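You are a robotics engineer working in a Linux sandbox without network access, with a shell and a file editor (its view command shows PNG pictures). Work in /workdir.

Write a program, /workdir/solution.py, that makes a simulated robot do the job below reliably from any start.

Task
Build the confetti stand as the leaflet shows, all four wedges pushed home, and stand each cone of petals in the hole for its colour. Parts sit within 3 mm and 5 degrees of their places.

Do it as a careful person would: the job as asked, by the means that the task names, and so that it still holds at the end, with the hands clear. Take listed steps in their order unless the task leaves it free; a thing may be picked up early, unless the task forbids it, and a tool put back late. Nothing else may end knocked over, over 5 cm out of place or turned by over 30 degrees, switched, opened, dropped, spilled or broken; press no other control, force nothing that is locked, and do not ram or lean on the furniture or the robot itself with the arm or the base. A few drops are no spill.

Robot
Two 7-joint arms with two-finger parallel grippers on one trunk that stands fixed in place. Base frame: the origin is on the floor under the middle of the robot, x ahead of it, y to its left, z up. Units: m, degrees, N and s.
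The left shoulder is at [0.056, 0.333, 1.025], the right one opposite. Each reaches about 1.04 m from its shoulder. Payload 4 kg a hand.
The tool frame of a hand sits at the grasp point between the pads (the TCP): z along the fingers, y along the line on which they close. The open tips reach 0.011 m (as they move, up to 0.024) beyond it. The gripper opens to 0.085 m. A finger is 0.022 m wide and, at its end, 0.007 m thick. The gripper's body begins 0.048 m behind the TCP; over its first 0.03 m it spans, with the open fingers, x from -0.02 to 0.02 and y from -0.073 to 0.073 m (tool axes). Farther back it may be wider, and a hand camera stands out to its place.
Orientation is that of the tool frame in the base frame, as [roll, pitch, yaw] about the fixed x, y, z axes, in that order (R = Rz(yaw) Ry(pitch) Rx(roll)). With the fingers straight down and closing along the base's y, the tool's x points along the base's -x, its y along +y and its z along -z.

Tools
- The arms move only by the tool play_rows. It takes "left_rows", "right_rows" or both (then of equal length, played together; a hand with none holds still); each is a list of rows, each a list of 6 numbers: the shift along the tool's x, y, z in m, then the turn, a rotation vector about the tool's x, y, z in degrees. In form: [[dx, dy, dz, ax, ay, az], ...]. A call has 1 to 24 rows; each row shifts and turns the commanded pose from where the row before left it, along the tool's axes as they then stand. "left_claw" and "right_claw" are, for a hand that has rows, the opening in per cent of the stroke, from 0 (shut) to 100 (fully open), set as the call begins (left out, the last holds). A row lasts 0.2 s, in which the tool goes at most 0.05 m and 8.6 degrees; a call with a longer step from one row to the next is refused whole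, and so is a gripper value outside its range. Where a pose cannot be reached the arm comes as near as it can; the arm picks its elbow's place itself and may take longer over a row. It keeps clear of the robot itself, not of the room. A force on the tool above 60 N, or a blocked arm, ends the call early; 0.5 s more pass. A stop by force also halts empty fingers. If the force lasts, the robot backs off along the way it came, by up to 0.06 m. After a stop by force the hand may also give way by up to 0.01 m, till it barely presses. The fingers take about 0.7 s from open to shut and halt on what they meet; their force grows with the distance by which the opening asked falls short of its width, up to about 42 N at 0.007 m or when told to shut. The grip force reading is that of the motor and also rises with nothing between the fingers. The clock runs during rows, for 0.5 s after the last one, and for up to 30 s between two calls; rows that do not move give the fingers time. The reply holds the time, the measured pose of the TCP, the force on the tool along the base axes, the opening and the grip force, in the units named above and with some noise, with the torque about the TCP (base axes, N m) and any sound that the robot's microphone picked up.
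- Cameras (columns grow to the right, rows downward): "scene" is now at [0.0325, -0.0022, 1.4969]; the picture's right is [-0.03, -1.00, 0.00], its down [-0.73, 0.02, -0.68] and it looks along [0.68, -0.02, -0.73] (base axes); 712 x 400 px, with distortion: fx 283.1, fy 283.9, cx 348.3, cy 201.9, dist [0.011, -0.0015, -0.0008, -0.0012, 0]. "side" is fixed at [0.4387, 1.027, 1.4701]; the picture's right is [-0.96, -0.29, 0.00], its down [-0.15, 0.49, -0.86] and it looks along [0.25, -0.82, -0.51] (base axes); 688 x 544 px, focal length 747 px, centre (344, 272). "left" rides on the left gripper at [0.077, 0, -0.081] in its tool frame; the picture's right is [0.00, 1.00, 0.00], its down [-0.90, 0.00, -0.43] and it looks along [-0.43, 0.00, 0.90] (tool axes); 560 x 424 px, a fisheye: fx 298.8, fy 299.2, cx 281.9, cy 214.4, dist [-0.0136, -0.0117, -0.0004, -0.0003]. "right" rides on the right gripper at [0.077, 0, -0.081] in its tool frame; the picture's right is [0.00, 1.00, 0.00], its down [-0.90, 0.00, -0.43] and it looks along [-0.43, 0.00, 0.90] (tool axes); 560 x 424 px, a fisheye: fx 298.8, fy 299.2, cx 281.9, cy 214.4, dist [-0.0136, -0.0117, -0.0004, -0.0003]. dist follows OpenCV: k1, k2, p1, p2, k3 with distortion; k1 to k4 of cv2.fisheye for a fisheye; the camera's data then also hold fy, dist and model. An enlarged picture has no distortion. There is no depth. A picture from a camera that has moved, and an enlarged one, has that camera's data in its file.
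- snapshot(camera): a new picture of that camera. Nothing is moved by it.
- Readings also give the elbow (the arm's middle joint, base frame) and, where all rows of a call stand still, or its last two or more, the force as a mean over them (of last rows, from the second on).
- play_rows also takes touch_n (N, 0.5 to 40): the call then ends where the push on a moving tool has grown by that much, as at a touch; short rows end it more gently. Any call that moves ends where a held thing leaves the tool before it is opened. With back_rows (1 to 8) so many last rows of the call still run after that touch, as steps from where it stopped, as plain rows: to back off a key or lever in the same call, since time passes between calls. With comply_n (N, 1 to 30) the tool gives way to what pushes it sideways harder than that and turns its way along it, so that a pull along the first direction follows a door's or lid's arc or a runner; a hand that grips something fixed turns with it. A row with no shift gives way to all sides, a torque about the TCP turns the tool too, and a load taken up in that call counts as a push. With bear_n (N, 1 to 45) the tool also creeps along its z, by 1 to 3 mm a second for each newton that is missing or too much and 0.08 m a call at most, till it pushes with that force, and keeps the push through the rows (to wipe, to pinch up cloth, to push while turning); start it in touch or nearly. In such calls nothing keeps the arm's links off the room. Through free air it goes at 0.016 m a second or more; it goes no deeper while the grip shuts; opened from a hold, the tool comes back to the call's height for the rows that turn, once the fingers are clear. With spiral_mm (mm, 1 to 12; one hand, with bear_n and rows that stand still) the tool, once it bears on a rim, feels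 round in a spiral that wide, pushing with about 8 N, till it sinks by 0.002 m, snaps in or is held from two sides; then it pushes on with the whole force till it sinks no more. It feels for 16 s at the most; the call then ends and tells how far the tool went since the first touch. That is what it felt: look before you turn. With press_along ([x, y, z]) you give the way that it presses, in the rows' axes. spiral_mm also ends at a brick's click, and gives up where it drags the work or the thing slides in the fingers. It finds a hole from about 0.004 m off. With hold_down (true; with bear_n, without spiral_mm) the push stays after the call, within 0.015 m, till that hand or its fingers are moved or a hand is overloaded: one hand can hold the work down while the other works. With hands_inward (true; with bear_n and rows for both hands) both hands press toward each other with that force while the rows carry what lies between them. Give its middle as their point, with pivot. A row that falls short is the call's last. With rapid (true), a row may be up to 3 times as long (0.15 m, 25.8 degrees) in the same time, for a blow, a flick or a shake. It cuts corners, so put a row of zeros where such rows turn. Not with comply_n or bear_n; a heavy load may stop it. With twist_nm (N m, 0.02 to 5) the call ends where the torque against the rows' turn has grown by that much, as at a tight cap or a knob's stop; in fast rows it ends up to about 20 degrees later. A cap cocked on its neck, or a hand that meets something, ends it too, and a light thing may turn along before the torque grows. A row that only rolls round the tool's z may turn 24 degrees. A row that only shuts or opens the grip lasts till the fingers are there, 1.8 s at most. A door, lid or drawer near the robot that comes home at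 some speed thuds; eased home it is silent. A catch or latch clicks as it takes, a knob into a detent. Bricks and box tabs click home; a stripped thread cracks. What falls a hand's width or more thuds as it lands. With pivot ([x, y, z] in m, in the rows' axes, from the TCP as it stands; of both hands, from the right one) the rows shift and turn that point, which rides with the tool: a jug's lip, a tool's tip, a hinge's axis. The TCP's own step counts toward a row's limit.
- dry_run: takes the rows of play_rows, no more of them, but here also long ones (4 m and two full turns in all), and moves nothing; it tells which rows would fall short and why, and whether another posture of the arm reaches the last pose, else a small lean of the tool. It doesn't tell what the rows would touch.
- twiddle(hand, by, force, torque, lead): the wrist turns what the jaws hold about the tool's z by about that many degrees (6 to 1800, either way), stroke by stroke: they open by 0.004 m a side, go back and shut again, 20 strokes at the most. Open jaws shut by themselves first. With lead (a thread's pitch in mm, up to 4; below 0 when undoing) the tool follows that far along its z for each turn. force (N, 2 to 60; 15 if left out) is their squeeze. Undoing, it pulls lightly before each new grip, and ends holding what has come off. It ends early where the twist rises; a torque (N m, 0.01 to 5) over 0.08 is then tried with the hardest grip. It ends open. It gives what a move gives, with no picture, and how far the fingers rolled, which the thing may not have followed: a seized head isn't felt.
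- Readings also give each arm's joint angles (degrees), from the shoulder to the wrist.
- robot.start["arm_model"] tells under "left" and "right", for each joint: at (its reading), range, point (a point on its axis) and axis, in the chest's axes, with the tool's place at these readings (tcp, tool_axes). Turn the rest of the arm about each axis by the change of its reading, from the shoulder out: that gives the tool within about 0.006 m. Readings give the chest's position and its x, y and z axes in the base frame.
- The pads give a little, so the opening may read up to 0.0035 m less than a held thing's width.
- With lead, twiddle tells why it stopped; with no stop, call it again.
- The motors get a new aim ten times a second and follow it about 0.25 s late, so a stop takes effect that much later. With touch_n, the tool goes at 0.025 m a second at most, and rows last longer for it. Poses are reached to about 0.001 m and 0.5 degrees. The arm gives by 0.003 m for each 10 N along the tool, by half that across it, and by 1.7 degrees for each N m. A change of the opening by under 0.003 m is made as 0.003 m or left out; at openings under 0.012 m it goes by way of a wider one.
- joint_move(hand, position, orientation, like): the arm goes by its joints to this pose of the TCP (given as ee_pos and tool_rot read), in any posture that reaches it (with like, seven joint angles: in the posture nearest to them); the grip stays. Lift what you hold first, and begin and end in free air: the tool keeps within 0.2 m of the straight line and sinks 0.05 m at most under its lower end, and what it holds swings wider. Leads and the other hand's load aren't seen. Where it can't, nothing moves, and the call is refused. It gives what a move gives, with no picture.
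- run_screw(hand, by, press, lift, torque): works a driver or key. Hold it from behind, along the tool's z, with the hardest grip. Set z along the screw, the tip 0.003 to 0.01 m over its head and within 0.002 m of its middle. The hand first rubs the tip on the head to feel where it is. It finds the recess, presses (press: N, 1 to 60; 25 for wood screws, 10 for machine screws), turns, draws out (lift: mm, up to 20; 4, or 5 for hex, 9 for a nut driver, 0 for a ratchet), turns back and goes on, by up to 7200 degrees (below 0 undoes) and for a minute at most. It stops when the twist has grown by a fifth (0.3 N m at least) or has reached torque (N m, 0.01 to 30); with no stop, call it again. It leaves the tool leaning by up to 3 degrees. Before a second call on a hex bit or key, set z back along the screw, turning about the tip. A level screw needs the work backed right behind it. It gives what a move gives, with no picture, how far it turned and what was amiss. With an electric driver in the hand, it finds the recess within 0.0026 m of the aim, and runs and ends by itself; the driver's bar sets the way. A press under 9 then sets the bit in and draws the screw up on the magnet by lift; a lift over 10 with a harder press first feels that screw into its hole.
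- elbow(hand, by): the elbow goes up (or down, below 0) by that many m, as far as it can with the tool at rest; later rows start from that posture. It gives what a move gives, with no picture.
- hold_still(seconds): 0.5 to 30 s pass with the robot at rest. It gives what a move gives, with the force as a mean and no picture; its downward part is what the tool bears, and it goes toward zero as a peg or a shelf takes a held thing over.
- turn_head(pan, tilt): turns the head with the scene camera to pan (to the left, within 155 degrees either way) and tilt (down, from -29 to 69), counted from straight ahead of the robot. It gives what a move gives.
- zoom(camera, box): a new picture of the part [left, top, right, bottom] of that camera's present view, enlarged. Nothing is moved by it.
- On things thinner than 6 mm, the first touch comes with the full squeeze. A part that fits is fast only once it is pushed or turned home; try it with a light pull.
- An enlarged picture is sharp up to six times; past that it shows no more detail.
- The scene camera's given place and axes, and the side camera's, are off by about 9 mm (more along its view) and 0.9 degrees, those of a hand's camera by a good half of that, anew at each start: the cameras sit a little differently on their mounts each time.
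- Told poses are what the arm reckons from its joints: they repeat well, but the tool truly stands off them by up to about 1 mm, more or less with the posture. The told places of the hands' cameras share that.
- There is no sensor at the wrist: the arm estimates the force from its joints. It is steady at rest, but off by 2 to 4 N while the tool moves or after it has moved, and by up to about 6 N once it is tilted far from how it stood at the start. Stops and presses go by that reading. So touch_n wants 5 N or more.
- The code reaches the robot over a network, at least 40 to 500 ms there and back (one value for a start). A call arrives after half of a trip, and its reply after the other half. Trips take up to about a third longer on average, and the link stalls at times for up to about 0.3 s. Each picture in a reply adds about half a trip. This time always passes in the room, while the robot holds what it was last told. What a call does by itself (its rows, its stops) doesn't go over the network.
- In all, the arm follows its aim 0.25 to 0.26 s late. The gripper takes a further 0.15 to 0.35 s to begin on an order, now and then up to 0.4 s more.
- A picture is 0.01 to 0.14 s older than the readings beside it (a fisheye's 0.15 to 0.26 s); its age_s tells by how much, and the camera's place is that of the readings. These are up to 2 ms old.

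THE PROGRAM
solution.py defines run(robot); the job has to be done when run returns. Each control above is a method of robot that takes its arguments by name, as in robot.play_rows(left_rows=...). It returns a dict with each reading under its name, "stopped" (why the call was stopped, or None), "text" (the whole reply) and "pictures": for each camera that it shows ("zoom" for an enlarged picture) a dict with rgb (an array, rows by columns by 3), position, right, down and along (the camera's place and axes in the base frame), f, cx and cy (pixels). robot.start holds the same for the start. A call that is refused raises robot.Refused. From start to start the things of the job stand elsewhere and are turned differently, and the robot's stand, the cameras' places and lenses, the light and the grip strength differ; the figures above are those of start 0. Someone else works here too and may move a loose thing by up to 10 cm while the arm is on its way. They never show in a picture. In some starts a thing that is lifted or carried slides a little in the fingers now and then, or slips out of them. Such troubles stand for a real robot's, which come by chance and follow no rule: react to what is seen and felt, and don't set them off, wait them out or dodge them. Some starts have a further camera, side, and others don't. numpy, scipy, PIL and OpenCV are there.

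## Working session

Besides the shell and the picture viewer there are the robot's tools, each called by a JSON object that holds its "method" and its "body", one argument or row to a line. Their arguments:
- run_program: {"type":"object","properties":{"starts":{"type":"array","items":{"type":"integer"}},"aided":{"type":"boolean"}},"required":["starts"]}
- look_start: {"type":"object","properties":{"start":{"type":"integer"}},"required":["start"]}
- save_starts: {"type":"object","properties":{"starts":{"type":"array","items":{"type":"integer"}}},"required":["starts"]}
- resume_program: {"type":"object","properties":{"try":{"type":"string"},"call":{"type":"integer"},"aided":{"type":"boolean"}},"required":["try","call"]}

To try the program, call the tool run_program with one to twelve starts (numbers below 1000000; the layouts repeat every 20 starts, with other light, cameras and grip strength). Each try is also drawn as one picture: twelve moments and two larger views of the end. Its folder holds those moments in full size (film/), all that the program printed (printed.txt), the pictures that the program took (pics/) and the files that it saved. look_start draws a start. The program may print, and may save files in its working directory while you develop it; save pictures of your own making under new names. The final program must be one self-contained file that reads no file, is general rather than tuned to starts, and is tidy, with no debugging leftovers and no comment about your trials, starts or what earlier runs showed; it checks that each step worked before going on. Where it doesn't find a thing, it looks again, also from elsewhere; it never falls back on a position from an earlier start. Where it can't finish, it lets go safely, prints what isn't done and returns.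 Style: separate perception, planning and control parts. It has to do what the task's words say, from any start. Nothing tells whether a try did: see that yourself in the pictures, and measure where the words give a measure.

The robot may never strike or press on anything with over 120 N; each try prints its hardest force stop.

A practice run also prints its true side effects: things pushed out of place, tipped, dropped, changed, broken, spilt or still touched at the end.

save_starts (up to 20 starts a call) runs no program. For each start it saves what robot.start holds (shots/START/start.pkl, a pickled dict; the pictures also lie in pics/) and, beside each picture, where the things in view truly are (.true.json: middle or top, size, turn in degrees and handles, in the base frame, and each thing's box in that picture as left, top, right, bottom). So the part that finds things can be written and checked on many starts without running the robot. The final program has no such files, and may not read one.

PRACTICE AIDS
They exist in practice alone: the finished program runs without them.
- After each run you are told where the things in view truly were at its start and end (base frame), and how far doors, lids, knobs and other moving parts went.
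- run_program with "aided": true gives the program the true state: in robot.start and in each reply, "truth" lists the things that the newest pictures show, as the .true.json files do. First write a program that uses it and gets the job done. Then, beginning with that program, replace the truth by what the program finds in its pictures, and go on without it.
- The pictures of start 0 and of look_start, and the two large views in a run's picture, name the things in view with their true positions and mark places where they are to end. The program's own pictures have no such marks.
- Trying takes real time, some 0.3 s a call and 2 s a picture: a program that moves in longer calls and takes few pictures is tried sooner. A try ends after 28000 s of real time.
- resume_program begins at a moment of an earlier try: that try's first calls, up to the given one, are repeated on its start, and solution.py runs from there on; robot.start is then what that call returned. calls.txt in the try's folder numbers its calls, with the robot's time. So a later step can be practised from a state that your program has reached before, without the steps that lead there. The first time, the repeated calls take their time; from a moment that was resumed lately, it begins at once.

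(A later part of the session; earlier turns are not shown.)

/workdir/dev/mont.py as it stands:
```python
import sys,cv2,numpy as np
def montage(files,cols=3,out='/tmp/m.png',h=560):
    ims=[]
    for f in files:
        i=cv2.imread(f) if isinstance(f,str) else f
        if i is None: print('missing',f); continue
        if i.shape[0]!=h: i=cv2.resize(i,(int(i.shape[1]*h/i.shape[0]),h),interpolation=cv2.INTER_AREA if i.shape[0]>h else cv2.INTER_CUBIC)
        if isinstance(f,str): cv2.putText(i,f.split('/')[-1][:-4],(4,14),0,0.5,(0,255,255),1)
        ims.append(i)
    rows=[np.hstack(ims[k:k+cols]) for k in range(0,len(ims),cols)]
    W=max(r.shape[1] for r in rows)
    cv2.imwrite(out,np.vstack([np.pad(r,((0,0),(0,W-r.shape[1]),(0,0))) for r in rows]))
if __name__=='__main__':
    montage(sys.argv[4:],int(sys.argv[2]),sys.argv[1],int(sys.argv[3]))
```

```bash
cd /workdir/dev && cat p3_planning.py
```

```text
# ======================================================================================
# Planning
# ======================================================================================

POSTURES = np.radians([[0, 40, 0, 70, 0, bend, 0] for bend in (40, -40)])    # postures that all others keep close to
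EASY = np.radians([100, 130, 80, 150, 110, 115, 125])   # past these angles the arm starts to swing its elbow
HOME = {name: pose(pointing(0, 15), (0.54, y, 1.07)) for name, y in (("left", 0.46), ("right", -0.46))}
HAND_CAMERA = pose(np.array([[0, 1, 0], [-0.9027, 0, -0.4303], [-0.4303, 0, 0.9027]]).T, (0.0767, 0, -0.0812))
TABLE_TOP = Thing("table", Shape([box((-400, 400), (-700, 700), (-40, 0))], spacing=500), shift(0.87, 0, TABLE))


class Chain:
    """The joints of one arm."""

    def __init__(self, start, name):
        model = start["arm_model"][name]
        chest = pose(np.array(start["chest axes"]).T, start["chest position"])
        self.zero, self.limits = np.radians(model["at"]), np.radians(model["range"])
        self.points, self.axes = apply(chest, model["point"]), unit(np.array(model["axis"]) @ chest[:3, :3].T)
        self.tool = chest @ pose(Rotation.from_matrix(np.array(model["tool_axes"]).T).as_matrix(), model["tcp"])

    def forward(self, q):
        """The tool's pose, and a point on each joint's axis with that axis."""
        T, points, axes = np.eye(4), [], []
        for point, axis, angle in zip(self.points, self.axes, q - self.zero):
            points.append(apply(T, point))
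            axes.append(T[:3, :3] @ axis)
            turn = rot(axis * angle)
            T = T @ pose(turn, point - turn @ point)
        return T @ self.tool, np.array(points), np.array(axes)

    def solve(self, goal, q, rounds=6, relaxing=0):
        """The joint angles for a pose, by least motion from q and drawn back to it at first; None if out of reach."""
        rest = q
        for i in range(rounds):
            T, points, axes = self.forward(q)
            miss = np.r_[goal[:3, 3] - T[:3, 3], 0.3 * rotvec(goal[:3, :3] @ T[:3, :3].T)]
            if i >= relaxing and np.linalg.norm(miss) < 0.5 * MM:
                inside = np.all(q > self.limits[:, 0] + 0.05) and np.all(q < self.limits[:, 1] - 0.05)
                return q if inside and q[3] > np.radians(14) else None
            slopes = np.vstack([np.cross(axes, T[:3, 3] - points).T, 0.3 * axes.T])
            solver = slopes.T @ np.linalg.inv(slopes @ slopes.T + 1e-4 * np.eye(6))
            step = solver @ miss + (i < relaxing) * (np.eye(7) - solver @ slopes) @ (rest - q) * 0.3
            q = np.clip(q + step * min(1, 0.4 / np.abs(step).max()), *self.limits.T)
        return None

    def posture(self, goal):
        """The easiest posture for a pose; None if there is none."""
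        found = []
        for rest in POSTURES:
            q = self.solve(goal, rest, 26, 12)
            if q is not None and strain([q]) < -0.3:
                return q
            found += [] if q is None else [q]
        return min(found, key=lambda q: strain([q]), default=None)

    def swing(self, start, q, goal, end, step):
        """The rows of a move from start to goal in which all joints turn evenly from the posture q to the posture end."""
        shares = np.linspace(0, 1, 25)
        poses = [self.forward(q + (end - q) * share)[0] for share in shares]
        first, last = start @ inverse(poses[0]), goal @ inverse(poses[-1])
        gone = np.cumsum([0] + [max(np.divide(apart(a, b), (step, 7.5))) for a, b in zip(poses, poses[1:])])
        return [blend(first, last, share) @ self.forward(q + (end - q) * share)[0]
                for share in np.interp(easing(gone[-1]) * gone[-1], gone, shares)]

    def paths(self, knots, q, step):
        """Yields the rows and postures of ways through the knots: on straight lines, then with even turns of the joints."""
        legs = list(zip(knots, knots[1:]))
        for straight in (True, False)[:1 + any(apart(a, b)[1] > 20 for a, b in legs)]:
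            poses, postures = [], [q]
            for a, b in legs:
                end = None if straight or apart(a, b)[1] <= 20 else self.posture(b)
                rows = stride(a, b, step) if end is None else self.swing(a, postures[-1], b, end, step)
                followed = self.follow(postures[-1], rows)
                if followed is None:
                    break
                poses, postures = poses + rows, postures + followed
            else:
                yield poses, postures[1:]

    def follow(self, q, poses):
        """The postures along a path that starts from q; None if the arm can't follow it."""
        postures = []
        for T in poses:
            last, q = q, self.solve(T, q)
            if q is None or np.abs(q - last).max() > 0.6:
                return None
            postures.append(q)
        return postures

    def spheres(self, q):
        """The arm from the shoulder to the gripper's body as spheres."""
        T, points, _ = self.forward(q)
        knots = [points[1], points[3], points[5], apply(T, (0, 0, -0.11))]
        middles = np.vstack([np.linspace(a, b, n) for a, b, n in zip(knots, knots[1:], (11, 9, 6))])
        return np.c_[middles, np.repeat([0.056, 0.05, 0.046], (11, 9, 6))]


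def strain(postures):
    """How far the postures go past the easy angles. A nearly straight wrist must not be rolled far either."""
    sizes = np.abs(postures)
    return max((sizes - EASY).max(), (sizes[:, 4] - 2 * sizes[:, 5] - np.radians(45)).max())


def placed(T, spheres):
    return np.c_[apply(T, spheres[:, :3]), spheres[:, 3]]


def distances(spheres, thing):
    """How far each sphere is from the blocks of a thing."""
    shape = thing.shape
    local = apply(inverse(thing.T), spheres[:, :3])
    found = np.linalg.norm(local - shape.middle, axis=1) - shape.radius - spheres[:, 3]
    near = found < 0.05
    beyond = np.abs(local[near, None] - shape.block_middles) - shape.block_halves
    sideways = beyond[..., :2] + shape.block_rounding[:, None]
    sideways = np.linalg.norm(np.maximum(sideways, 0), axis=2) + np.minimum(sideways.max(2), 0) - shape.block_rounding
    both = np.stack([sideways, beyond[..., 2]], 2)
    found[near] = (np.linalg.norm(np.maximum(both, 0), axis=2) + np.minimum(both.max(2), 0)).min(1) - spheres[near, 3]
    return found


def gap_between(spheres, others):
    return (cdist(spheres[:, :3], others[:, :3]) - others[:, 3] - spheres[:, 3:]).min()


def easing(length):
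    """The share that is done after each row of a move that starts and ends gently; at full speed it takes length rows."""
    for count in itertools.count(1):
        speeds = np.minimum(1, np.minimum(np.arange(1, count + 1), np.arange(count, 0, -1)) * 0.4)
        if speeds.sum() >= length:
            return np.cumsum(speeds) / speeds.sum()


def stride(start, end, step=0.045, turn=8.0):
    """The rows of a straight move."""
    return [blend(start, end, share) for share in easing(max(np.divide(apart(start, end), (step, turn))))]


def looking(target, heading, down, distance, roll=0.0):
    """The tool pose from which its camera sees the target just over the fingers."""
    sight = rot_x(12) @ (0, 0, 1)
    tool = pose(pointing(heading, 90 - down + 25.5 - 12))
    ray = (tool @ HAND_CAMERA)[:3, :3] @ sight
    tool[:3, :3] = rot(ray * np.radians(roll)) @ tool[:3, :3]
    tool[:3, 3] = np.asarray(target) - distance * ray - tool[:3, :3] @ HAND_CAMERA[:3, 3]
    return tool


class Grip:
    """A way to hold a part: the tool's pose and the way out from it in the part's frame, and the openings (mm)."""

    def __init__(self, T, way_out, width, opening, squeeze=0):
        self.T, self.way_out = T, np.array(way_out) * MM
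        self.width, self.opening, self.squeeze = width * MM, opening * MM, squeeze * MM

    def leaving(self, way_out):
        """The same grip with another way out."""
        return Grip(self.T, way_out, self.width / MM, self.opening / MM, self.squeeze / MM)

    def at(self, part_pose, out=0.0):
        return part_pose @ shift(*self.way_out * out) @ self.T

    def approach(self, part_pose):
        return [self.at(part_pose, out) for out in (1, 0.7, 0.4, 0.2, 0)]


def tool_at(position, heading, lean, roll=0.0):
    return pose(pointing(heading, lean, roll), np.array(position) * MM)


def side_grip(lean):
    return Grip(tool_at((5, 0, 113), 0, lean), (-35, 0, 45), 9, 32)


def board_grip(y, z, heading=90):
    """By the faces of the rail or the sign, from above."""
    return Grip(tool_at((0, y, z), heading, 25), (0, 0, 55), 5, 24)


def shelf_grip_across(y, heading=90):
    return Grip(tool_at((0, y, 7), heading, 10), (0, 0, 50), 56, 69)


SHELF_GRIP_FACES = Grip(tool_at((-21, 24, -4.5), 0, 90, -90), (-50, 0, 0), 9, 22)


def sign_grip_edges(pitch):
    return Grip(tool_at((0, 10, 26), 0, 90 - pitch, -90) @ shift(z=-0.010), (-50, 0, 0), 52, 63)


def tip_grip(tip, width, opening, way_out=(0, 0, 35)):
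    """The grip with the middle between the fingers' ends at that pose."""
    return Grip(tip @ shift(z=-fingertip(width * MM)), way_out, width, opening)


def wedge_grip(heading, lean, y=-5.9, width=12, opening=23):
    """By the head's back and front, with one fingertip just over the shank."""
    return tip_grip(tool_at((0, y, 8.7 + 4 * np.tan(np.radians(lean))), heading, lean), width, opening)


def wedge_grips_from_above(up):
    """By two free faces of the head, for a wedge that lies with that axis up."""
    level = WEDGE.resting(up)
    head = apply(level, np.array([0, -5.9, 7.3]) * MM) / MM
    for heading, lean in itertools.product((0, 90, 180, 270), (0, 15)):
        tip = inverse(level) @ tool_at((*head[:2], 3 + 11 * np.sin(np.radians(lean))), heading, lean)
        if abs(tip[1, 1]) < 0.5:
            yield tip_grip(tip, np.abs(tip[:3, 1]) @ (15.4, 0, 14.6), 26, 35 * np.array(up))


def wedge_grips_to_tip(up):
    """Grips over the edge between two faces, by which the wedge goes from lying with that axis up to the axis returned."""
    if up[0]:
        after, tip, width = UPRIGHT, tool_at((2.3 * up[0], -5.9, 10.4), 90 + 90 * up[0], 45), 12
    elif up[1]:
        after, tip, width = UPRIGHT, tool_at((0, -2.5, 7), -90, 45), 15.4
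    else:
        after, tip, width = (0, 1, 0), tool_at((0, -4.8, 5.3), -90, 135), 15.4
    return after, [tip_grip(tip @ pose(rot_z(roll)), width, width + 9, 35 * np.array(up)) for roll in (0, 180)]


def cone_grip(heading, lean):
    """By the rim, closing only as far as the paper bears."""
    return Grip(tool_at((0, 0, 0), heading, lean) @ shift(z=-0.008), (0, 0, 50), 41.5, 53, 40.8)


class Planner:
    """Finds poses and routes that keep an arm and its load clear of the things and of the other arm."""
    MARGIN, ARMS_APART = 0.02, 0.015

    def __init__(self, arms, things):
        self.arms, self.things = arms, things
        self.random = np.random.default_rng(0)

    def other(self, arm):
        return next(other for other in self.arms if other is not arm)

    def room(self, arm, poses, postures, gap, load=None, ignore=(), alone=False):
        """The clearance at each pose. The load is a shape with its pose in the tool frame."""
        hand = hand_spheres(gap)
        if load is not None:
            skin = apply(load[1], load[0].skin())
            hand = np.vstack([hand, np.c_[skin, np.zeros(len(skin))]])
        spheres = np.vstack([np.vstack([placed(T, hand), arm.chain.spheres(q)]) for T, q in zip(poses, postures)])
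        obstacles = [thing for thing in [TABLE_TOP, *self.things] if thing is not arm.held and thing not in ignore]
        room = np.min([distances(spheres, thing) for thing in obstacles], 0)
        if not alone:
            body = self.other(arm).spheres()
            near = np.flatnonzero(np.all((spheres[:, :3] > body[:, :3].min(0) - 0.16)
                                         & (spheres[:, :3] < body[:, :3].max(0) + 0.16), 1))
            between = (cdist(spheres[near, :3], body[:, :3]) - body[:, 3]).min(1) - spheres[near, 3]
            room[near] = np.minimum(room[near], between - self.ARMS_APART)
        return room.reshape(len(poses), -1).min(1)

    def ease(self, arm, poses, gap, load=None, ignore=()):
        """How well the arm gets through some poses that follow each other closely, the other arm left aside:
        the least clearance, up to 4 mm, less something for a strained posture. Over 0 will do."""
        first = arm.chain.posture(poses[0])
        postures = None if first is None else arm.chain.follow(first, poses)
        if postures is None:
            return -1.0
        room = self.room(arm, poses, postures, gap, load, ignore, alone=True).min()
        return min(room, 4 * MM) - 5 * MM * max(0, strain(postures) + 0.3)

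    def fit(self, arm, grip, part, part_pose, opening=None):
        """The ease with which the arm gets at the part, were it at that pose."""
        return self.ease(arm, grip.approach(part_pose), opening or grip.opening, ignore=[part])

    def route(self, arm, goal, step, gap):
        """The rows of a clear way from where the arm is to the goal; None if there is none."""
        load = None if arm.held is None else (arm.held.shape, arm.grip)
        end = arm.chain.posture(goal)
        if end is None or self.room(arm, [goal], [end], gap, load)[0] < 0:
            return None
        unavoidable, found = max(strain([arm.q, end]), -0.4), []
        for vias in self._detours(arm, goal):
            for poses, postures in arm.chain.paths([arm.T, *vias, goal], arm.q, step):
                room = self.room(arm, [arm.T, *poses], [arm.q, *postures], gap, load)
                gone = np.cumsum([apart(a, b)[0] for a, b in zip([arm.T, *poses], poses)])
                wanted = np.minimum(room[0] + 0.1 * gone, max(room[-1], 2 * MM) + 0.1 * (gone[-1] - gone)) - 2 * MM
                if np.all(room[1:] >= np.minimum(wanted, self.MARGIN)):
                    excess = max(0, strain(postures) - unavoidable) + max(0, strain(postures[-1:]) - max(strain([end]), -0.4))
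                    found.append((excess + 0.01 * len(poses), poses))
                    if excess < 0.2:
                        return poses
            if len(found) > 5:
                break
        return min(found, key=lambda entry: entry[0])[1] if found else None

    def _detours(self, arm, goal):
        start = arm.T
        yield []
        for height in max(start[2, 3], goal[2, 3]) + np.array([0.0, 0.04, 0.09, 0.15]):
            for back in (0, 0.06):
                ends = [T @ shift(z=-back) for T in (start, goal)]
                over = [shift(z=max(0, height - T[2, 3])) @ T for T in ends]
                knots = [start, ends[0], *over, ends[1], goal]
                yield [b for a, b in zip(knots, knots[1:-1]) if apart(a, b)[0] > 2 * MM and apart(b, goal)[0] > 2 * MM]
        for attempt in range(60):
            ends = [pose(None, self.random.uniform((-0.08, -0.03, 0), (0, 0.03, 0.14))) @ T for T in (start, goal)]
            middle = blend(blend(start, goal, self.random.uniform(0.3, 0.7)), HOME[arm.name], self.random.uniform())
            yield [ends[0], middle, ends[1]] if attempt % 2 else ends

    def viewpoint(self, arm, target, choices, eyes=()):
        """The first of the choices (heading, angle down, distance) from which the arm has a free sight of the target
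        and leaves that of the other eyes free."""
        for choice in choices:
            T = looking(target, *choice)
            postures = arm.chain.follow(arm.q, stride(arm.T, T, 0.06, 10))
            if postures is None or strain(postures) > 0 or self.room(arm, [T], postures[-1:], arm.gap)[0] < self.MARGIN:
                continue
            q = postures[-1]
            body = np.vstack([placed(T, hand_spheres(arm.gap)), arm.chain.spheres(q)])
            worker = self.other(arm)
            if gap_between(body, worker.spheres()) < 0.06 or (worker.held and distances(body, worker.held).min() < 0.05):
                continue
            sights = [((T @ HAND_CAMERA)[:3, 3], self.other(arm).spheres()), *((eye, body) for eye in eyes)]
            if all(sight_lengths(eye, unit(target - eye)[None], spheres + (0, 0, 0, 0.008))[0]
                   > np.linalg.norm(target - eye) for eye, spheres in sights):
                return T
        return None
```

```bash
cd /workdir/dev && cat p4_control.py p5_bench.py
```

```text
# ======================================================================================
# Control
# ======================================================================================

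STROKE = 0.085


class Mishap(Exception):
    """A step did not go as planned."""


class Arm:
    """One arm's latest readings, and what it holds."""

    def __init__(self, name, start):
        self.name, self.chain = name, Chain(start, name)
        self.offset = np.eye(4)                      # from the told pose to the one that the pictures show
        self.held, self.grip = None, None
        self.read(start)
        self.aim = self.told

    def read(self, reply):
        reading = {key[len(self.name) + 1:]: value for key, value in reply.items() if key.startswith(self.name)}
        self.told = pose(Rotation.from_euler("xyz", reading["tool_rot"], degrees=True).as_matrix(), reading["ee_pos"])
        self.q, self.gap = np.radians(reading["joint angles"]), reading["finger_gap"]
        self.force = np.array(reading["ft_force"])
        self.set_offset(self.offset)

    def set_offset(self, offset):
        self.offset, self.T = offset, offset @ self.told
        if self.held is not None:
            self.held.T = self.T @ self.grip

    def hold(self, thing):
        self.held, self.grip = thing, None if thing is None else inverse(self.T) @ thing.T

    def spheres(self):
        return np.vstack([placed(self.T, hand_spheres(self.gap)), self.chain.spheres(self.q)])


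class Machine:
    """Moves the arms and takes pictures."""

    def __init__(self, robot, things):
        self.robot = robot
        self.left, self.right = self.arms = [Arm(name, robot.start) for name in ("left", "right")]
        self.planner = Planner(self.arms, things)
        self.lenses = {name: robot.start["pictures"][name] for name in ("scene", "left", "right")}
        self.mounts = {name: np.eye(4) for name in self.lenses}

    def _read(self, reply):
        for arm in self.arms:
            arm.read(reply)
        for arm in self.arms:
            told = f"({arm.name} hand): the held thing left" in (reply["stopped"] or "")
            if arm.held is not None and (told or arm.gap < 0.0015):
                thing, arm.aim = arm.held, arm.told
                arm.hold(None)
                raise Mishap(f"the {thing.name} slipped out of the fingers")
        return reply["stopped"]

    def play(self, arm, poses, rest=0, opening=None, **options):
        """Plays one row for each pose, then some that stand still. Returns why it was stopped, or None."""
        aims = [arm.aim] + [inverse(arm.offset) @ T for T in poses]
        aims += aims[-1:] * rest
        steps = [inverse(a) @ b for a, b in zip(aims, aims[1:])]
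        rows = [[*step[:3, 3].tolist(), *np.degrees(rotvec(step[:3, :3])).tolist()] for step in steps]
        if opening is not None:
            options[arm.name + "_claw"] = float(np.clip(100 * opening / STROKE, 0, 100))
        stopped = None
        for part in np.array_split(rows, -(-len(rows) // 24)):
            stopped = stopped or self._read(self.robot.play_rows(**{arm.name + "_rows": part.tolist()}, **options))
        distance, angle = apart(aims[-1], arm.told)
        arm.aim = arm.told if stopped or distance > 0.9 * MM or angle > 0.45 else aims[-1]
        return stopped

    def line(self, arm, goal, step=0.02, **options):
        """A straight move that may be stopped."""
        return self.play(arm, stride(arm.offset @ arm.aim, goal, step, min(7.0, 300 * step)), **options)

    def go(self, arm, goal, step=0.02, **options):
        """A straight move that has to arrive."""
        self._arrive(arm, goal, self.line(arm, goal, step, **options))

    def feel(self, arm, goal, step, force=10):
        """A straight move that ends early where the tool is stopped twice in the same place. Returns whether it was."""
        for _ in range(4):
            before = arm.T
            if not self.line(arm, goal, step, rest=1, touch_n=force):
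                return False
            if apart(before, arm.T)[0] < 1.5 * MM:
                break
        return True

    def _arrive(self, arm, goal, stopped):
        def short(distance, angle):
            return apart(arm.T, goal)[0] > distance or apart(arm.T, goal)[1] > angle

        if not stopped and short(3 * MM, 1.5) and not short(0.04, 20):
            stopped = self.line(arm, goal, 0.01, rest=2)
        if stopped or short(5 * MM, 2.5):
            raise Mishap(f"the {arm.name} arm did not get there: {stopped or 'it fell short'}")

    def travel(self, arm, goal, rest=0, opening=None):
        """Goes to the goal through free air, with the other arm sent home if it is in the way."""
        step = 0.044 if arm.held is None else 0.032
        poses = self.planner.route(arm, goal, step, opening or arm.gap)
        other = self.planner.other(arm)
        if poses is None and other.held is None and apart(other.T, HOME[other.name])[0] > 0.02:
            way_home = self.planner.route(other, HOME[other.name], 0.044, other.gap)
            if way_home is not None:
                self._arrive(other, HOME[other.name], self.play(other, way_home))
                poses = self.planner.route(arm, goal, step, opening or arm.gap)
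        if poses is None:
            raise Mishap(f"no free way for the {arm.name} arm")
        self._arrive(arm, goal, self.play(arm, poses, rest, opening))

    def home(self, arm):
        """Parks the arm, and brings its joints back to their usual posture if they have drifted."""
        goal = HOME[arm.name]
        if apart(arm.T, goal)[0] > 0.01 or apart(arm.T, goal)[1] > 5:
            self.travel(arm, goal)
        usual = arm.chain.posture(goal)
        if np.abs(arm.q - usual).max() > np.radians(25):
            try:
                self._read(self.robot.joint_move(
                    hand=arm.name, position=goal[:3, 3].tolist(), like=np.degrees(usual).tolist(),
                    orientation=Rotation.from_matrix(goal[:3, :3]).as_euler("xyz", degrees=True).tolist()))
                arm.aim = arm.told
            except self.robot.Refused:
                pass

    def unwind(self, arm):
        """Lifts the hand and rolls its last joint to the middle of its range."""
        self.go(arm, shift(z=max(0, HOME[arm.name][2, 3] - arm.T[2, 3])) @ arm.T, 0.04)
        axis = arm.chain.forward(arm.q)[2][6]
        roll = -np.degrees(arm.q[6]) * np.sign(axis @ arm.T[:3, 2])
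        start = arm.offset @ arm.aim
        self.play(arm, [start @ pose(rot_z(angle)) for angle in np.linspace(0, roll, 11)[1:]])

    def fingers(self, arm, opening):
        return self.play(arm, [], rest=1, opening=opening)

    def face(self, pan, tilt):
        self._read(self.robot.turn_head(pan=pan, tilt=tilt))
        self.lenses["scene"] = self.robot.snapshot(camera="scene")["pictures"]["scene"]

    def eye(self, camera):
        """The pose of a camera."""
        if camera == "scene":
            return camera_pose(self.lenses["scene"]) @ self.mounts[camera]
        return getattr(self, camera).told @ HAND_CAMERA @ self.mounts[camera]

    def zoom(self, camera, points, margin=0.01):
        """An enlarged view of the points, or None if the camera doesn't have them in sight."""
        lens = self.lenses[camera]
        size = np.array(lens["rgb"].shape[1::-1])
        local = apply(inverse(self.eye(camera)), np.reshape(points, (-1, 3)))
        off_axis = np.arctan2(np.linalg.norm(local[:, :2], axis=1), local[:, 2])
        spread = off_axis if lens.get("model") == "fisheye" else np.tan(np.minimum(off_axis, 1.3))
        pixels = lens["f"] * spread[:, None] * unit(local[:, :2]) + (lens["cx"], lens["cy"])
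        slack = lens["f"] * margin / np.linalg.norm(local, axis=1).mean()
        low, high = np.maximum(pixels.min(0) - slack, 0), np.minimum(pixels.max(0) + slack, size)
        if np.any(high - low < 4):
            return None
        half = np.minimum(np.maximum((high - low) / 2, size / 14), size / 2)
        middle = np.clip((low + high) / 2, half, size - half)
        reply = self.robot.zoom(camera=camera, box=np.r_[np.ceil(middle - half), np.floor(middle + half)].tolist())
        return View(camera, reply["pictures"]["zoom"], self.mounts[camera],
                    np.vstack([arm.spheres() for arm in self.arms]))


# ======================================================================================
# Keeping track of the things
# ======================================================================================

IN_HAND = (4, 0.5, 4, 0.7, 4, 0.7)                   # spreads for Freedom
IN_PLACE = (0.5, 0.4, 0.2, 0.25, 0.1, 0.2)
SEEN = 0.45                                          # the share of its edges by which a thing counts as seen
TABLE_AREA = np.array(list(itertools.product((0.48, 1.0), (-0.6, 0.6), (TABLE, TABLE + 0.12))))


def around(point, half):
    return np.asarray(point) + half * np.vstack([np.eye(3), -np.eye(3)])


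class Bench:
    """Where the things are, in groups that stand together, and the looks that keep this up to date."""

    def __init__(self, robot):
        self.things, self.groups = [], []
        self.origins = {}                            # where each part was last taken from
        self.machine = Machine(robot, self.things)

    def add(self, group):
        self.things += group
        self.groups.append(group)
        return group

    def named(self, name):
        return [thing for thing in self.things if thing.name == name]

    def group_of(self, thing):
        return next(group for group in self.groups if thing in group)

    def regroup(self, thing, carrier=None):
        """From now on the thing stands with the carrier, or alone."""
        self.group_of(thing).remove(thing)
        self.groups[:] = [group for group in self.groups if group]
        if carrier is None:
            self.groups.append([thing])
        else:
            self.group_of(carrier).append(thing)

    def others(self, things):
        return [thing for thing in self.things if thing not in things]

    def views(self, cameras, *regions):
        views = [self.machine.zoom(camera, region) for camera in cameras for region in regions]
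        return [view for view in views if view is not None]

    def find_kit(self):
        """Finds the carriers with their parts and calibrates the cameras on two of them."""
        machine, table = self.machine, self.machine.zoom("scene", TABLE_AREA)
        groups = {}
        for name, (shape, height, heading, parts) in KIT.items():
            level = flat(0, 0, TABLE + height, heading)
            group = [Thing(name, shape, level)] + [Thing(part, form, level @ place) for part, form, place in parts]
            for turn in (45, 180):
                if locate([table], group, TABLE_SPOTS, 0.16, turn, 0.008, spread=(20, 20, 8, 0.8, 0.8, 5)) > SEEN:
                    break
            else:
                raise Mishap(f"the {name} is not to be seen")
            T = group[0].T
            move_all(group, flat(T[0, 3], T[1, 3], level[2, 3], yaw_of(T)) @ inverse(T))
            groups[name] = group
        self.things.clear()
        self.groups.clear()
        for group in groups.values():
            self.add(group)

        pair = [groups["carrier"], groups["base"]]
        region = np.vstack([thing.corners for group in pair for thing in group])
        views = [machine.zoom("scene", region)]
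        for arm, sign in ((machine.right, 1), (machine.left, -1)):
            for heading, down, roll in ((70, 62, 0), (30, 88, 0), (-15, 72, 0)):
                machine.travel(arm, looking(region.mean(0), sign * heading, down, 0.36, sign * roll), rest=3)
                views += self.views([arm.name], region)
            machine.home(arm)
        mounts, share = calibrate(views, pair, self.things)
        if share < 0.6:
            raise Mishap("the cameras' pictures don't agree")
        machine.mounts.update(mounts)
        for group in self.groups:
            if group not in pair:
                self.refind(group, 0.03, 6)

    def refind(self, group, span, turn, cameras=("scene",)):
        """Looks for a group of things near where it was."""
        region = np.vstack([around(corner, span) for thing in group for corner in thing.corners])
        region[:, 2] = np.clip(region[:, 2], TABLE, max(thing.corners[:, 2].max() for thing in group))
        frames = [thing.T for thing in group]
        tolerance = np.clip(group[0].shape.radius / 15, 0.0025, 0.006)
        if locate(self.views(cameras, region), group, [frames[0][:3, 3]], span, turn, tolerance,
                  self.others(group)) < SEEN:
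            for thing, T in zip(group, frames):
                thing.T = T
            raise Mishap(f"the {group[0].name} is not where it was")

    def review(self):
        """Checks every group that no hand holds, and looks for whatever is no longer where it was."""
        held = [arm.held for arm in self.machine.arms]
        for group in [group for group in self.groups if group[0] not in held]:
            if group[0] in self.origins and len(group) == 1:
                group[0].T = self.origins[group[0]]
            region = np.vstack([around(corner, 0.015) for thing in group for corner in thing.corners])
            support = self.measure(self.views(["scene"], region), group)
            if overall(support) < SEEN:
                self.refind(group, 0.12, 180 if len(group) == 1 else 45)

    def find_wedges(self, count):
        """Finds the wedges that lie on the table."""
        found = []
        for spot in wedge_spots(self.machine.zoom("scene", TABLE_AREA), self.things)[:count + 4]:
            wedge = Thing("wedge", WEDGE, shift(z=TABLE))
            if len(found) < count and locate(self.views(["scene"], around(spot, 0.03)), [wedge], [spot], 0.012, 180,
                                             0.002, self.things) > 0.6:
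                found += self.add([wedge])
        return found

    def measure(self, views, things, hand=None, freedoms=(), reaches=(4, 2.5, 1.5, 0.8)):
        """Fits the things to the views, and with them where each hand truly is and how it holds its part."""
        arms = [arm for arm in self.machine.arms
                if arm is hand or arm.held in things or any(view.camera == arm.name for view in views)]
        tools, freedoms = [], list(freedoms)
        for arm in arms:
            arm.set_offset(np.eye(4))
            tools.append(Thing("tool", None, arm.T))
            held = [arm.held] if arm.held in things else []
            riders = [view for view in views if view.camera == arm.name] + held
            freedoms += [Freedom([tools[-1], *riders], ARM_ERROR, tools[-1]), Freedom(held, IN_HAND, tools[-1])]
        for group in self.groups:
            if any(thing in things for thing in group) and all(arm.held not in group for arm in arms):
                freedoms.append(Freedom(group, (4, 4, 0.1, 0, 0, 2 if len(group) > 1 else 5), group[0]))
                freedoms += [Freedom([thing], IN_PLACE) for thing in group[1:] if thing in things]
        support = adjust(views, things, freedoms, self.things, reaches)
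        for arm, tool in zip(arms, tools):
            if arm.held in things:
                arm.grip = inverse(tool.T) @ arm.held.T
            arm.set_offset(tool.T @ inverse(arm.told))
        return support
```

```bash
cd /workdir/dev && cat p6_job.py; cat lg; cat off.py; ls /workdir/runs /workdir/dev
```

```text
# ======================================================================================
# The job
# ======================================================================================

ENDS = {"left": 1, "right": -1}


def misplacement(thing, seat):
    """How far the thing's furthest corner is from where it belongs, along each axis of the seat."""
    return np.abs(apply(inverse(seat) @ thing.T, thing.shape.corners) - thing.shape.corners).max(0)


class Job:
    """The steps of the leaflet, one after the other."""

    def __init__(self, robot):
        self.bench = Bench(robot)
        self.machine, self.planner = self.bench.machine, self.bench.machine.planner
        self.left, self.right = self.machine.arms
        self.base, self.pattern, self.colours = None, {}, {}
        self.built = {}
        self.steps = [("finding the kit", "survey"),
                      *((f"the {end} side", "side", end) for end in ENDS),
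                      ("the front rail", "rail"),
                      *((f"the {tier} shelf", "shelf", tier) for tier in ("upper", "lower")),
                      *((f"the {tier} {end} wedge", "wedge", tier, end)
                        for end in ("right", "left") for tier in ("upper", "lower")),
                      ("the sign", "sign"),
                      *((f"cone {5 - k} from the left on the {tier} shelf", "cone", tier, y)
                        for tier in ("upper", "lower") for k, y in enumerate(HOLES[::-1]))]

    def run(self):
        while self.steps:
            self.step()
        for arm in self.machine.arms:
            self.machine.home(arm)

    def step(self):
        title, method, *arguments = self.steps[0]
        for attempt in range(2):
            try:
                if attempt:
                    self.recover()
                getattr(self, method)(*arguments)
                self.steps.pop(0)
                return
            except Mishap as mishap:
                print(f"{title}: {mishap}")
                if any(arm.held for arm in self.machine.arms):
                    raise
        raise Mishap("gave up")

    def recover(self):
        for arm in self.machine.arms:
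            self.machine.home(arm)
        self.bench.review()

    # ---- looking round ----

    def survey(self):
        bench, machine = self.bench, self.machine
        bench.add([Thing("unknown", Shape([box((-300, 300), (-600, 600), (0, 220))], spacing=200), shift(0.8, 0, TABLE))])
        for arm in machine.arms:
            machine.unwind(arm)
        for arm in machine.arms:
            machine.home(arm)
        machine.face(0, 43)
        bench.find_kit()
        self.base, leaflet, cones = bench.named("base")[0], bench.named("leaflet")[0], bench.named("cone")
        bench.find_wedges(4)
        view = machine.zoom("scene", leaflet.corners)
        adjust([view], [leaflet], [Freedom([leaflet], (5, 5, 2, 0.3, 0.3, 2))], bench.things)
        self.pattern = read_leaflet(view, leaflet, bench.others([leaflet]))
        self.colours = read_cones(machine.zoom("scene", np.vstack([cone.corners for cone in cones])), cones)

    def loose(self, name):
        return [thing for thing in self.bench.named(name) if thing not in self.built.values()]

    def between_sides(self, x, z):
        """The level pose midway between the same spot (mm) of both sides."""
        left, right = (apply(self.built[end].T, np.array([x, 0, z]) * MM) for end in ENDS)
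        return flat(*(left + right) / 2, np.degrees(np.arctan2(right[0] - left[0], left[1] - right[1])))

    def watch(self, arm, target):
        """Brings the other hand's camera to where it sees the target from the side; returns the cameras to use."""
        other = self.planner.other(arm)
        sign = -ENDS[other.name]
        choices = [(sign * heading, down, distance, sign * roll) for distance in (0.26, 0.34, 0.42)
                   for down in (30, 45, 60) for heading in (80, 60, 95) for roll in (45, 20)]
        T = self.planner.viewpoint(other, target, choices, [self.machine.eye("scene")[:3, 3]])
        if T is None:
            self.machine.home(other)
            return ["scene", arm.name]
        self.machine.travel(other, T, rest=2)
        return ["scene", arm.name, other.name]

    # ---- taking and giving ----

    def take(self, arm, part, grip, lift):
        bench, machine = self.bench, self.machine
        machine.home(self.planner.other(arm))
        machine.travel(arm, grip.at(part.T, 1), rest=3, opening=grip.opening)
        group = bench.group_of(part)
        region = np.vstack([part.corners, around(part.middle, 0.025)])
        support = bench.measure(bench.views(["scene", arm.name], region), group, arm)
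        if support[part][0] < SEEN:
            raise Mishap(f"the {part.name} is not where it was")
        machine.go(arm, grip.at(part.T, 0.6))
        self.close_on(arm, part, grip)
        bench.regroup(part)
        bench.origins[part] = part.T
        machine.go(arm, shift(z=lift) @ arm.T, 0.008)

    def close_on(self, arm, part, grip):
        machine = self.machine
        machine.feel(arm, grip.at(part.T), 0.005)
        if apart(arm.T, grip.at(part.T))[0] > 0.003:
            raise Mishap(f"the fingers met something on the way to the {part.name}")
        machine.fingers(arm, grip.squeeze)
        if abs(arm.gap - grip.width) > 0.0035:
            raise Mishap(f"the fingers did not close on the {part.name}")
        part.T = shift(*arm.T[:3, 1] * (arm.T[:3, 1] @ (arm.T - grip.at(part.T))[:3, 3])) @ part.T
        arm.hold(part)

    def release(self, arm, grip, opening=None):
        part = arm.held
        arm.hold(None)
        self.machine.fingers(arm, opening or grip.opening)
        self.machine.go(arm, shift(*part.T[:3, :3] @ grip.way_out) @ arm.T, 0.012)

    def hand_over(self, giving, taking, height):
        """The right hand passes its part to the left one."""
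        bench, machine, part = self.bench, self.machine, self.right.held
        meeting = flat(0.67, 0, height, 0)
        machine.travel(self.right, meeting @ inverse(self.right.grip), rest=2)
        bench.measure(bench.views(["scene", "right"], part.corners), [part], reaches=(8, 5, 3, 1.5))
        machine.go(self.right, meeting @ inverse(self.right.grip))
        machine.travel(self.left, taking.at(part.T, 1), rest=3, opening=taking.opening)
        support = bench.measure(bench.views(["scene", "left", "right"], part.corners), [part])
        if support[part][0] < SEEN:
            raise Mishap(f"the {part.name} is not in the hand as it was")
        machine.go(self.left, taking.at(part.T, 0.6))
        self.close_on(self.left, part, taking)
        self.release(self.right, giving)

    # ---- fitting parts ----

    def line_up(self, arm, goal, cameras, regions, things, tolerance):
        """Steers the held part to goal() by sight till it is within the tolerance (mm) along each axis."""
        part = arm.held
        for attempt in range(6):
            views = self.bench.views(cameras, *regions())
            support = self.bench.measure(views, [part, *things],
                                         reaches=(2.5, 1.5, 0.8) if attempt else (7, 5, 3, 1.5, 0.8))
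            if support[part][0] < SEEN:
                raise Mishap(f"the {part.name} is not in the hand as it was")
            if np.all(misplacement(part, goal()) < np.array(tolerance) * MM):
                return
            self.machine.go(arm, goal() @ inverse(arm.grip), 0.005, rest=2)

    def lower(self, arm, seat, depth, joints, tolerance):
        """Lowers the held part into its seat, which takes it for that depth at the joints (in the part's frame, mm)."""
        machine, part = self.machine, arm.held

        def regions():
            return [around(point, 0.045) for point in apply(shift(z=depth) @ seat(), np.array(joints) * MM)]

        machine.travel(arm, shift(z=depth + 0.015) @ seat() @ inverse(arm.grip), rest=2)
        cameras = self.watch(arm, regions()[0 if arm is self.left else -1].mean(0))
        stand = self.bench.group_of(self.base)
        self.line_up(arm, lambda: shift(z=depth + 0.004) @ seat(), cameras, regions, stand, tolerance)
        machine.go(arm, shift(z=depth + 0.002) @ seat() @ inverse(arm.grip), 0.003)
        machine.feel(arm, shift(z=-0.001) @ seat() @ inverse(arm.grip), 0.003)
        if part.T[2, 3] - seat()[2, 3] > 0.003:
            raise Mishap(f"the {part.name} did not go in")
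        return cameras

    def settle(self, key, part, seat, cameras):
        """Checks that a part that has been let go sits in its seat, and counts it as built."""
        part.T = seat
        self.bench.regroup(part, self.base)
        self.built[key] = part
        views = self.bench.views(cameras, np.vstack([part.corners, around(part.middle, 0.03)]))
        support = self.bench.measure(views, self.bench.group_of(self.base), freedoms=[Freedom([part], (2, 2, 2, 1, 1, 1))])
        if support[part][0] < SEEN or misplacement(part, seat).max() > 0.0028:
            raise Mishap(f"the {part.name} does not sit in its place")

    def side(self, end):
        part = max(self.loose("side"), key=lambda side: side.middle[1])

        def seat():
            return self.base.T @ shift(y=ENDS[end] * SPAN * MM)

        grip = side_grip(50)
        self.take(self.right, part, grip, 0.03)
        cameras = self.lower(self.right, seat, TENON_DEPTH * MM, [(0, 0, -5)], (1.5, 1.5, 2.5))
        self.release(self.right, grip)
        self.settle(end, part, seat(), cameras)

    def rail(self):
        part, grip = self.loose("rail")[0], board_grip(-10, 40)

        def seat():
            return self.between_sides(RAIL_NOTCH[0], RAIL_NOTCH[1] - BOARD_NOTCH_DEPTH)

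        self.take(self.right, part, grip, 0.03)
        cameras = self.lower(self.right, seat, 0.026, [(0, -SPAN, 0), (0, SPAN, 0)], (1.3, 1.2, 2.5))
        self.release(self.right, grip)
        self.settle("rail", part, seat(), cameras)

    def shelf(self, tier):
        part, grip = min(self.loose("shelf"), key=lambda shelf: shelf.middle[0]), shelf_grip_across(-80)
        x, shoulder = TIERS[tier]

        def seat():
            return shift(z=(SHELF_THICKNESS - TAB_HEIGHT) * MM) @ self.between_sides(x, shoulder + TAB_HEIGHT)

        self.machine.home(self.left)
        self.take(self.right, part, grip, 0.03)
        self.hand_over(grip, SHELF_GRIP_FACES, 0.965)
        self.machine.home(self.right)
        cameras = self.lower(self.left, seat, TAB_HEIGHT * MM, [(0, -SPAN, -9), (0, SPAN, -9)], (1.5, 0.5, 2))
        self.release(self.left, SHELF_GRIP_FACES)
        self.settle(tier, part, seat(), cameras)

    def sign(self):
        part, grip, edges = self.loose("sign")[0], board_grip(-85, 52), sign_grip_edges(8)

        def seat():
            return self.between_sides(SIGN_NOTCH[0], SIGN_NOTCH[1] - BOARD_NOTCH_DEPTH)

        self.machine.home(self.left)
        self.take(self.right, part, grip, 0.03)
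        self.hand_over(grip, edges, 0.945)
        self.machine.home(self.right)
        cameras = self.lower(self.left, seat, 0.0256, [(0, -SPAN, 0), (0, SPAN, 0)], (1.3, 1.2, 2.5))
        self.release(self.left, edges)
        self.settle("sign", part, seat(), cameras)

    def wedge(self, tier, end):
        machine, arm = self.machine, getattr(self, end)
        (x, shoulder), heading = TIERS[tier], 0 if end == "right" else 180
        side = self.built[end]

        def seat():
            return side.T @ flat(x * MM, ENDS[end] * 4.5 * MM, (shoulder + SHELF_THICKNESS) * MM, heading)

        lean = next((lean for lean in (25, 35) if self.planner.fit(arm, wedge_grip(heading, lean), None,
                                                                   shift(z=0.02) @ seat()) > 3 * MM), 45)
        grip = wedge_grip(heading, lean)
        part = self.wedge_for(arm, grip)
        self.take(arm, part, grip, 0.03)
        machine.travel(arm, seat() @ shift(0, -0.026, 0.012) @ inverse(arm.grip), rest=2)
        cameras = self.watch(arm, seat()[:3, 3])
        self.line_up(arm, lambda: seat() @ shift(0, -0.021, 0.0015), cameras,
                     lambda: [around(apply(seat(), (0, -0.012, 0.005)), 0.035)], [side, self.built[tier]], (0.9, 1.5, 1.2))
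        machine.feel(arm, seat() @ shift(0, -0.0145, 0.001) @ inverse(arm.grip), 0.002, 8)
        self.release(arm, grip, 0.016)
        pinch = wedge_grip(heading, lean, y=-1.4, width=21, opening=58)
        machine.go(arm, pinch.at(seat(), 1), opening=pinch.opening)
        machine.feel(arm, pinch.at(seat()), 0.005)
        for opening in (0.048, 0.040, 0.032, 0.026, 0):
            machine.fingers(arm, opening)
        machine.play(arm, [], rest=3)
        gap = arm.gap
        machine.fingers(arm, 0.032)
        machine.go(arm, pinch.at(seat(), 1), 0.012)
        if gap > 0.022:
            raise Mishap("the wedge did not go home")
        self.settle((tier, end), part, seat(), cameras)

    def wedge_for(self, arm, grip):
        """A loose wedge that the arm can take with that grip. If there is none, one is laid out for it."""
        planner = self.planner

        def handy(part, T, up):
            if up == UPRIGHT:
                return planner.fit(arm, grip, part, T)
            return max(planner.fit(self.right, tipper, part, T) for tipper in wedge_grips_to_tip(up)[1])

        for _ in range(5):
            wedges = sorted(self.loose("wedge"), key=lambda part: RESTS["wedge"].index(part.up))
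            eases = [handy(part, part.T, UPRIGHT) if part.up == UPRIGHT else -1 for part in wedges]
            if max(eases) > 1.5 * MM:
                return wedges[np.argmax(eases)]
            move = next(filter(None, (self.wedge_move(part, handy) for part in wedges)), None)
            if move is None:
                break
            self.lay_out(*move)
        raise Mishap("no wedge is within reach")

    def wedge_move(self, part, handy):
        """An arm, a grip and a spot on the empty carrier that leave the wedge nearer to upright, or handier."""
        planner, carrier = self.planner, self.bench.named("carrier")[0]
        others = [wedge.middle for wedge in self.loose("wedge") if wedge is not part]
        spots = [carrier.T @ shift(0.015, y, 0.006) for y in (-0.02, 0.05, -0.07)]
        spot = next((T for T in spots if all(np.linalg.norm(T[:3, 3] - other) > 0.06 for other in others)), spots[0])
        ways = [wedge_grips_to_tip(part.up)] * (part.up != UPRIGHT) + [(part.up, list(wedge_grips_from_above(part.up)))]
        for up, grips in ways:
            lying = [spot @ pose(rot_z(yaw)) @ WEDGE.resting(up) for yaw in range(0, 360, 30)]
            lying = [(ease, T) for T in lying if (ease := handy(part, T, up)) > 0]
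            for arm in (self.right, self.left):
                moves = []
                for grip in grips:
                    if (taking := planner.fit(arm, grip, part, part.T)) > 0:
                        putting = grip.leaving(35 * np.array(up))
                        moves += [(taking + ease + laying, (arm, part, grip, putting, T)) for ease, T in lying
                                  if (laying := planner.fit(arm, putting, part, shift(z=0.003) @ T)) > 0]
                if moves:
                    return max(moves, key=lambda move: move[0])[1]
        return None

    def lay_out(self, arm, part, taking, putting, spot):
        self.take(arm, part, taking, 0.03)
        self.machine.travel(arm, shift(z=0.02) @ spot @ inverse(arm.grip))
        self.machine.feel(arm, shift(z=0.0015) @ spot @ inverse(arm.grip), 0.003, 8)
        self.release(arm, putting)
        part.T = spot

    def cone(self, tier, y):
        machine, arm, shelf = self.machine, self.left, self.built[tier]

        def seat():
            return shelf.T @ shift(0, y * MM, CONE_PROUD * MM)

        machine.home(self.right)
        cones = [cone for cone in self.loose("cone") if self.colours[cone] == self.pattern[tier, y]]
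        placings = [(min(self.planner.fit(arm, cone_grip(heading, lean), None, seat(), 0.047), 0.004)
                     - 2e-5 * abs(lean - 40) - 1e-5 * abs(heading + 40), heading, lean)
                    for lean in (30, 40, 50, 60) for heading in (-20, -30, -40, -50, -60)
                    if arm.chain.posture(shift(z=0.11) @ cone_grip(heading, lean).at(seat())) is not None]
        _, heading, lean = max(placings)
        takings = [(min(self.planner.fit(arm, cone_grip(turn - yaw_of(cone.T), lean), cone, cone.T), 0.006)
                    - 2e-5 * abs(turn + 20), turn, k) for k, cone in enumerate(cones) for turn in range(-75, 46, 15)]
        _, turn, k = max(takings)
        part, grip = cones[k], cone_grip(heading, lean)
        part.T = part.T @ pose(rot_z(turn - heading - yaw_of(part.T)))
        self.take(arm, part, grip, 0.10)
        machine.travel(arm, shift(z=0.10) @ seat() @ inverse(arm.grip), rest=2)
        self.bench.measure(self.bench.views(["scene", "left"], np.vstack([part.corners, around(seat()[:3, 3], 0.04)])),
                           [part, shelf], reaches=(7, 5, 3, 1.5))
        machine.go(arm, shift(z=0.09) @ seat() @ inverse(arm.grip))
        machine.go(arm, shift(z=0.001) @ seat() @ inverse(arm.grip), 0.008)
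        self.release(arm, grip, 0.047)
        self.settle((tier, y), part, seat(), ["scene", "left"])


def run(robot):
    Job(robot).run()
#!/bin/bash
# lg RUN [from] [to] [width] : compact log
sed -E 's/ M=\[[^]]*\]//; s/play_ //; s/ off[lr]\[[^]]*\]//g; s/ +/ /g; s/\[ /[/g; s/ \]/]/g; s/(left|right)_claw/claw/; s/stopped in row ([0-9]+) \((left|right) hand\)/STOP\1/; s/the force on the tool changed.*/touch/' /workdir/runs/$1/log.txt | awk -v a=${2:-0} -v b=${3:-99999} '{ if (match($0,/#[0-9]+/)) n=substr($0,RSTART+1,RLENGTH-1)+0; else if (match($0,/at call [0-9]+/)) n=substr($0,RSTART+8,RLENGTH-8)+0; if (n>=a && n<=b) print }' | cut -c1-${4:-190}
"""offline: load the program's parts and saved views"""
import pickle,glob,json,sys,time,os,copy
for _f in sorted(glob.glob('/workdir/dev/p[0-9]*_*.py')): exec(compile(open(_f).read(),_f,'exec'))
from mont import montage
np.set_printoptions(suppress=True,precision=3,linewidth=170)
def mkview(d):
    v=View.__new__(View); v.__dict__.update(d); v.cache={}; return v
def survey(f):
    o=pickle.load(open(f,'rb'))
    return {k:(mkview(v) if k not in('scene','truth') else v) for k,v in o.items()}
def draw(v,things,scale=1,scenery=(),limit=1500):
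    im=cv2.resize(v.rgb[:,:,::-1],None,fx=scale,fy=scale,interpolation=cv2.INTER_CUBIC)
    for t in things:
        for u in visible_edges(v,t,[*things,*scenery],limit)[1]:
            cv2.circle(im,tuple(np.round(((u+0.5)*scale-0.5)*16).astype(int).tolist()),8,(0,255,0),-1,cv2.LINE_AA,4)
    return im
_mk=mkview
def mkview(d):
    v=_mk(d)
    if not hasattr(v,'told'): v.told=v.T.copy()
    return v
def group(name):
    shape,h,yaw,parts=KIT[name]; T=flat(0,0,TABLE+h,yaw)
    return [Thing(name,shape,T)]+[Thing(n,s,T@p) for n,s,p in parts]
def six(T): return np.r_[T[:3,3]*1000,np.degrees(rotvec(T[:3,:3]))].round(2)
def calibrated(s,run='009'):
    o=survey(f'/workdir/runs/{run}_start{s}/survey.pkl'); m,Ts=pickle.load(open(f'/tmp/c{s}.pkl','rb')); G={}
    for k,v in o.items():
        if isinstance(v,View): v.T=v.told@m[v.camera]
    for n in KIT:
        G[n]=group(n)
        if n in Ts: move_all(G[n],Ts[n]@inverse(G[n][0].T))
    return o,G
def ortho(v,T,lo,hi,res,axes='xy',val=0):
    a,b=['xyz'.index(k) for k in axes]; c=3-a-b
    U,W=np.meshgrid(np.arange(lo[0],hi[0],res if hi[0]>lo[0] else -res),np.arange(hi[1],lo[1],-res))
    P=np.zeros(U.shape+(3,)); P[...,a]=U;P[...,b]=W;P[...,c]=val
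    uv=v.project(apply(T,P*MM)).astype(np.float32)
    return cv2.remap(v.rgb,uv,None,cv2.INTER_CUBIC)[:,:,::-1].copy()
def grid(im,lo,hi,res,step,lab=2):
    o=im.copy()
    for u in np.arange(np.ceil(lo[0]/step)*step,hi[0],step): x=int(round((u-lo[0])/res)); cv2.line(o,(x,0),(x,im.shape[0]),(255,255,0),1)
    for w in np.arange(np.ceil(lo[1]/step)*step,hi[1],step): y=int(round((hi[1]-w)/res)); cv2.line(o,(0,y),(im.shape[1],y),(255,255,0),1)
    o=cv2.addWeighted(o,0.25,im,0.75,0)
    for u in np.arange(np.ceil(lo[0]/step/lab)*step*lab,hi[0],step*lab): cv2.putText(o,'%g'%u,(int((u-lo[0])/res)-8,12),0,0.4,(0,0,255),1)
    for w in np.arange(np.ceil(lo[1]/step/lab)*step*lab,hi[1],step*lab): cv2.putText(o,'%g'%w,(2,int((hi[1]-w)/res)+4),0,0.4,(0,0,255),1)
    return o
def load(f):
    class U(pickle.Unpickler):
        def persistent_load(s,k): return None if k=='robot' else globals()[k.replace('class:','')]
    return U(open(f if f.startswith('/') else '/workdir/runs/'+f,'rb')).load()
def put(arm,T,q=None):
    arm.told=arm.aim=T; arm.q=arm.chain.posture(T) if q is None else q; arm.set_offset(np.eye(4))
def deg(q): return np.degrees(q).round().astype(int)
/workdir/dev:
build.sh
cal004.pkl
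dev_tail.py
e1.py
e2.py
e3.py
e4.py
e5.py
explib.py
g1.py
ik1.py
ik2.py
kin.py
lg
m1.py
m2.py
m3.py
m4.py
m5.py
m6.py
m7.py
mk.sh
mont.py
off.py
old_p3_swing.py
p0_head.py
p1_solids.py
p2_perception.py
p2b_finding.py
p3_planning.py
p4_control.py
p5_bench.py
p6_job.py
reach.py
t1.py
t10.py
t11.py
t2.py
t3.py
t4.py
t5.py
t6.py
t7.py
t8.py
t9.py
t_hand.py
tools.py

/workdir/runs:
002_start0
003_start1
004_start0
005_start0
006_start0
007_start0
008_start0
009_start0
009_start1
009_start2
009_start3
010_start0
011_start0
012_start0
013_start0
014_start0
015_start0
016_start0
016_start5
017_start0
```

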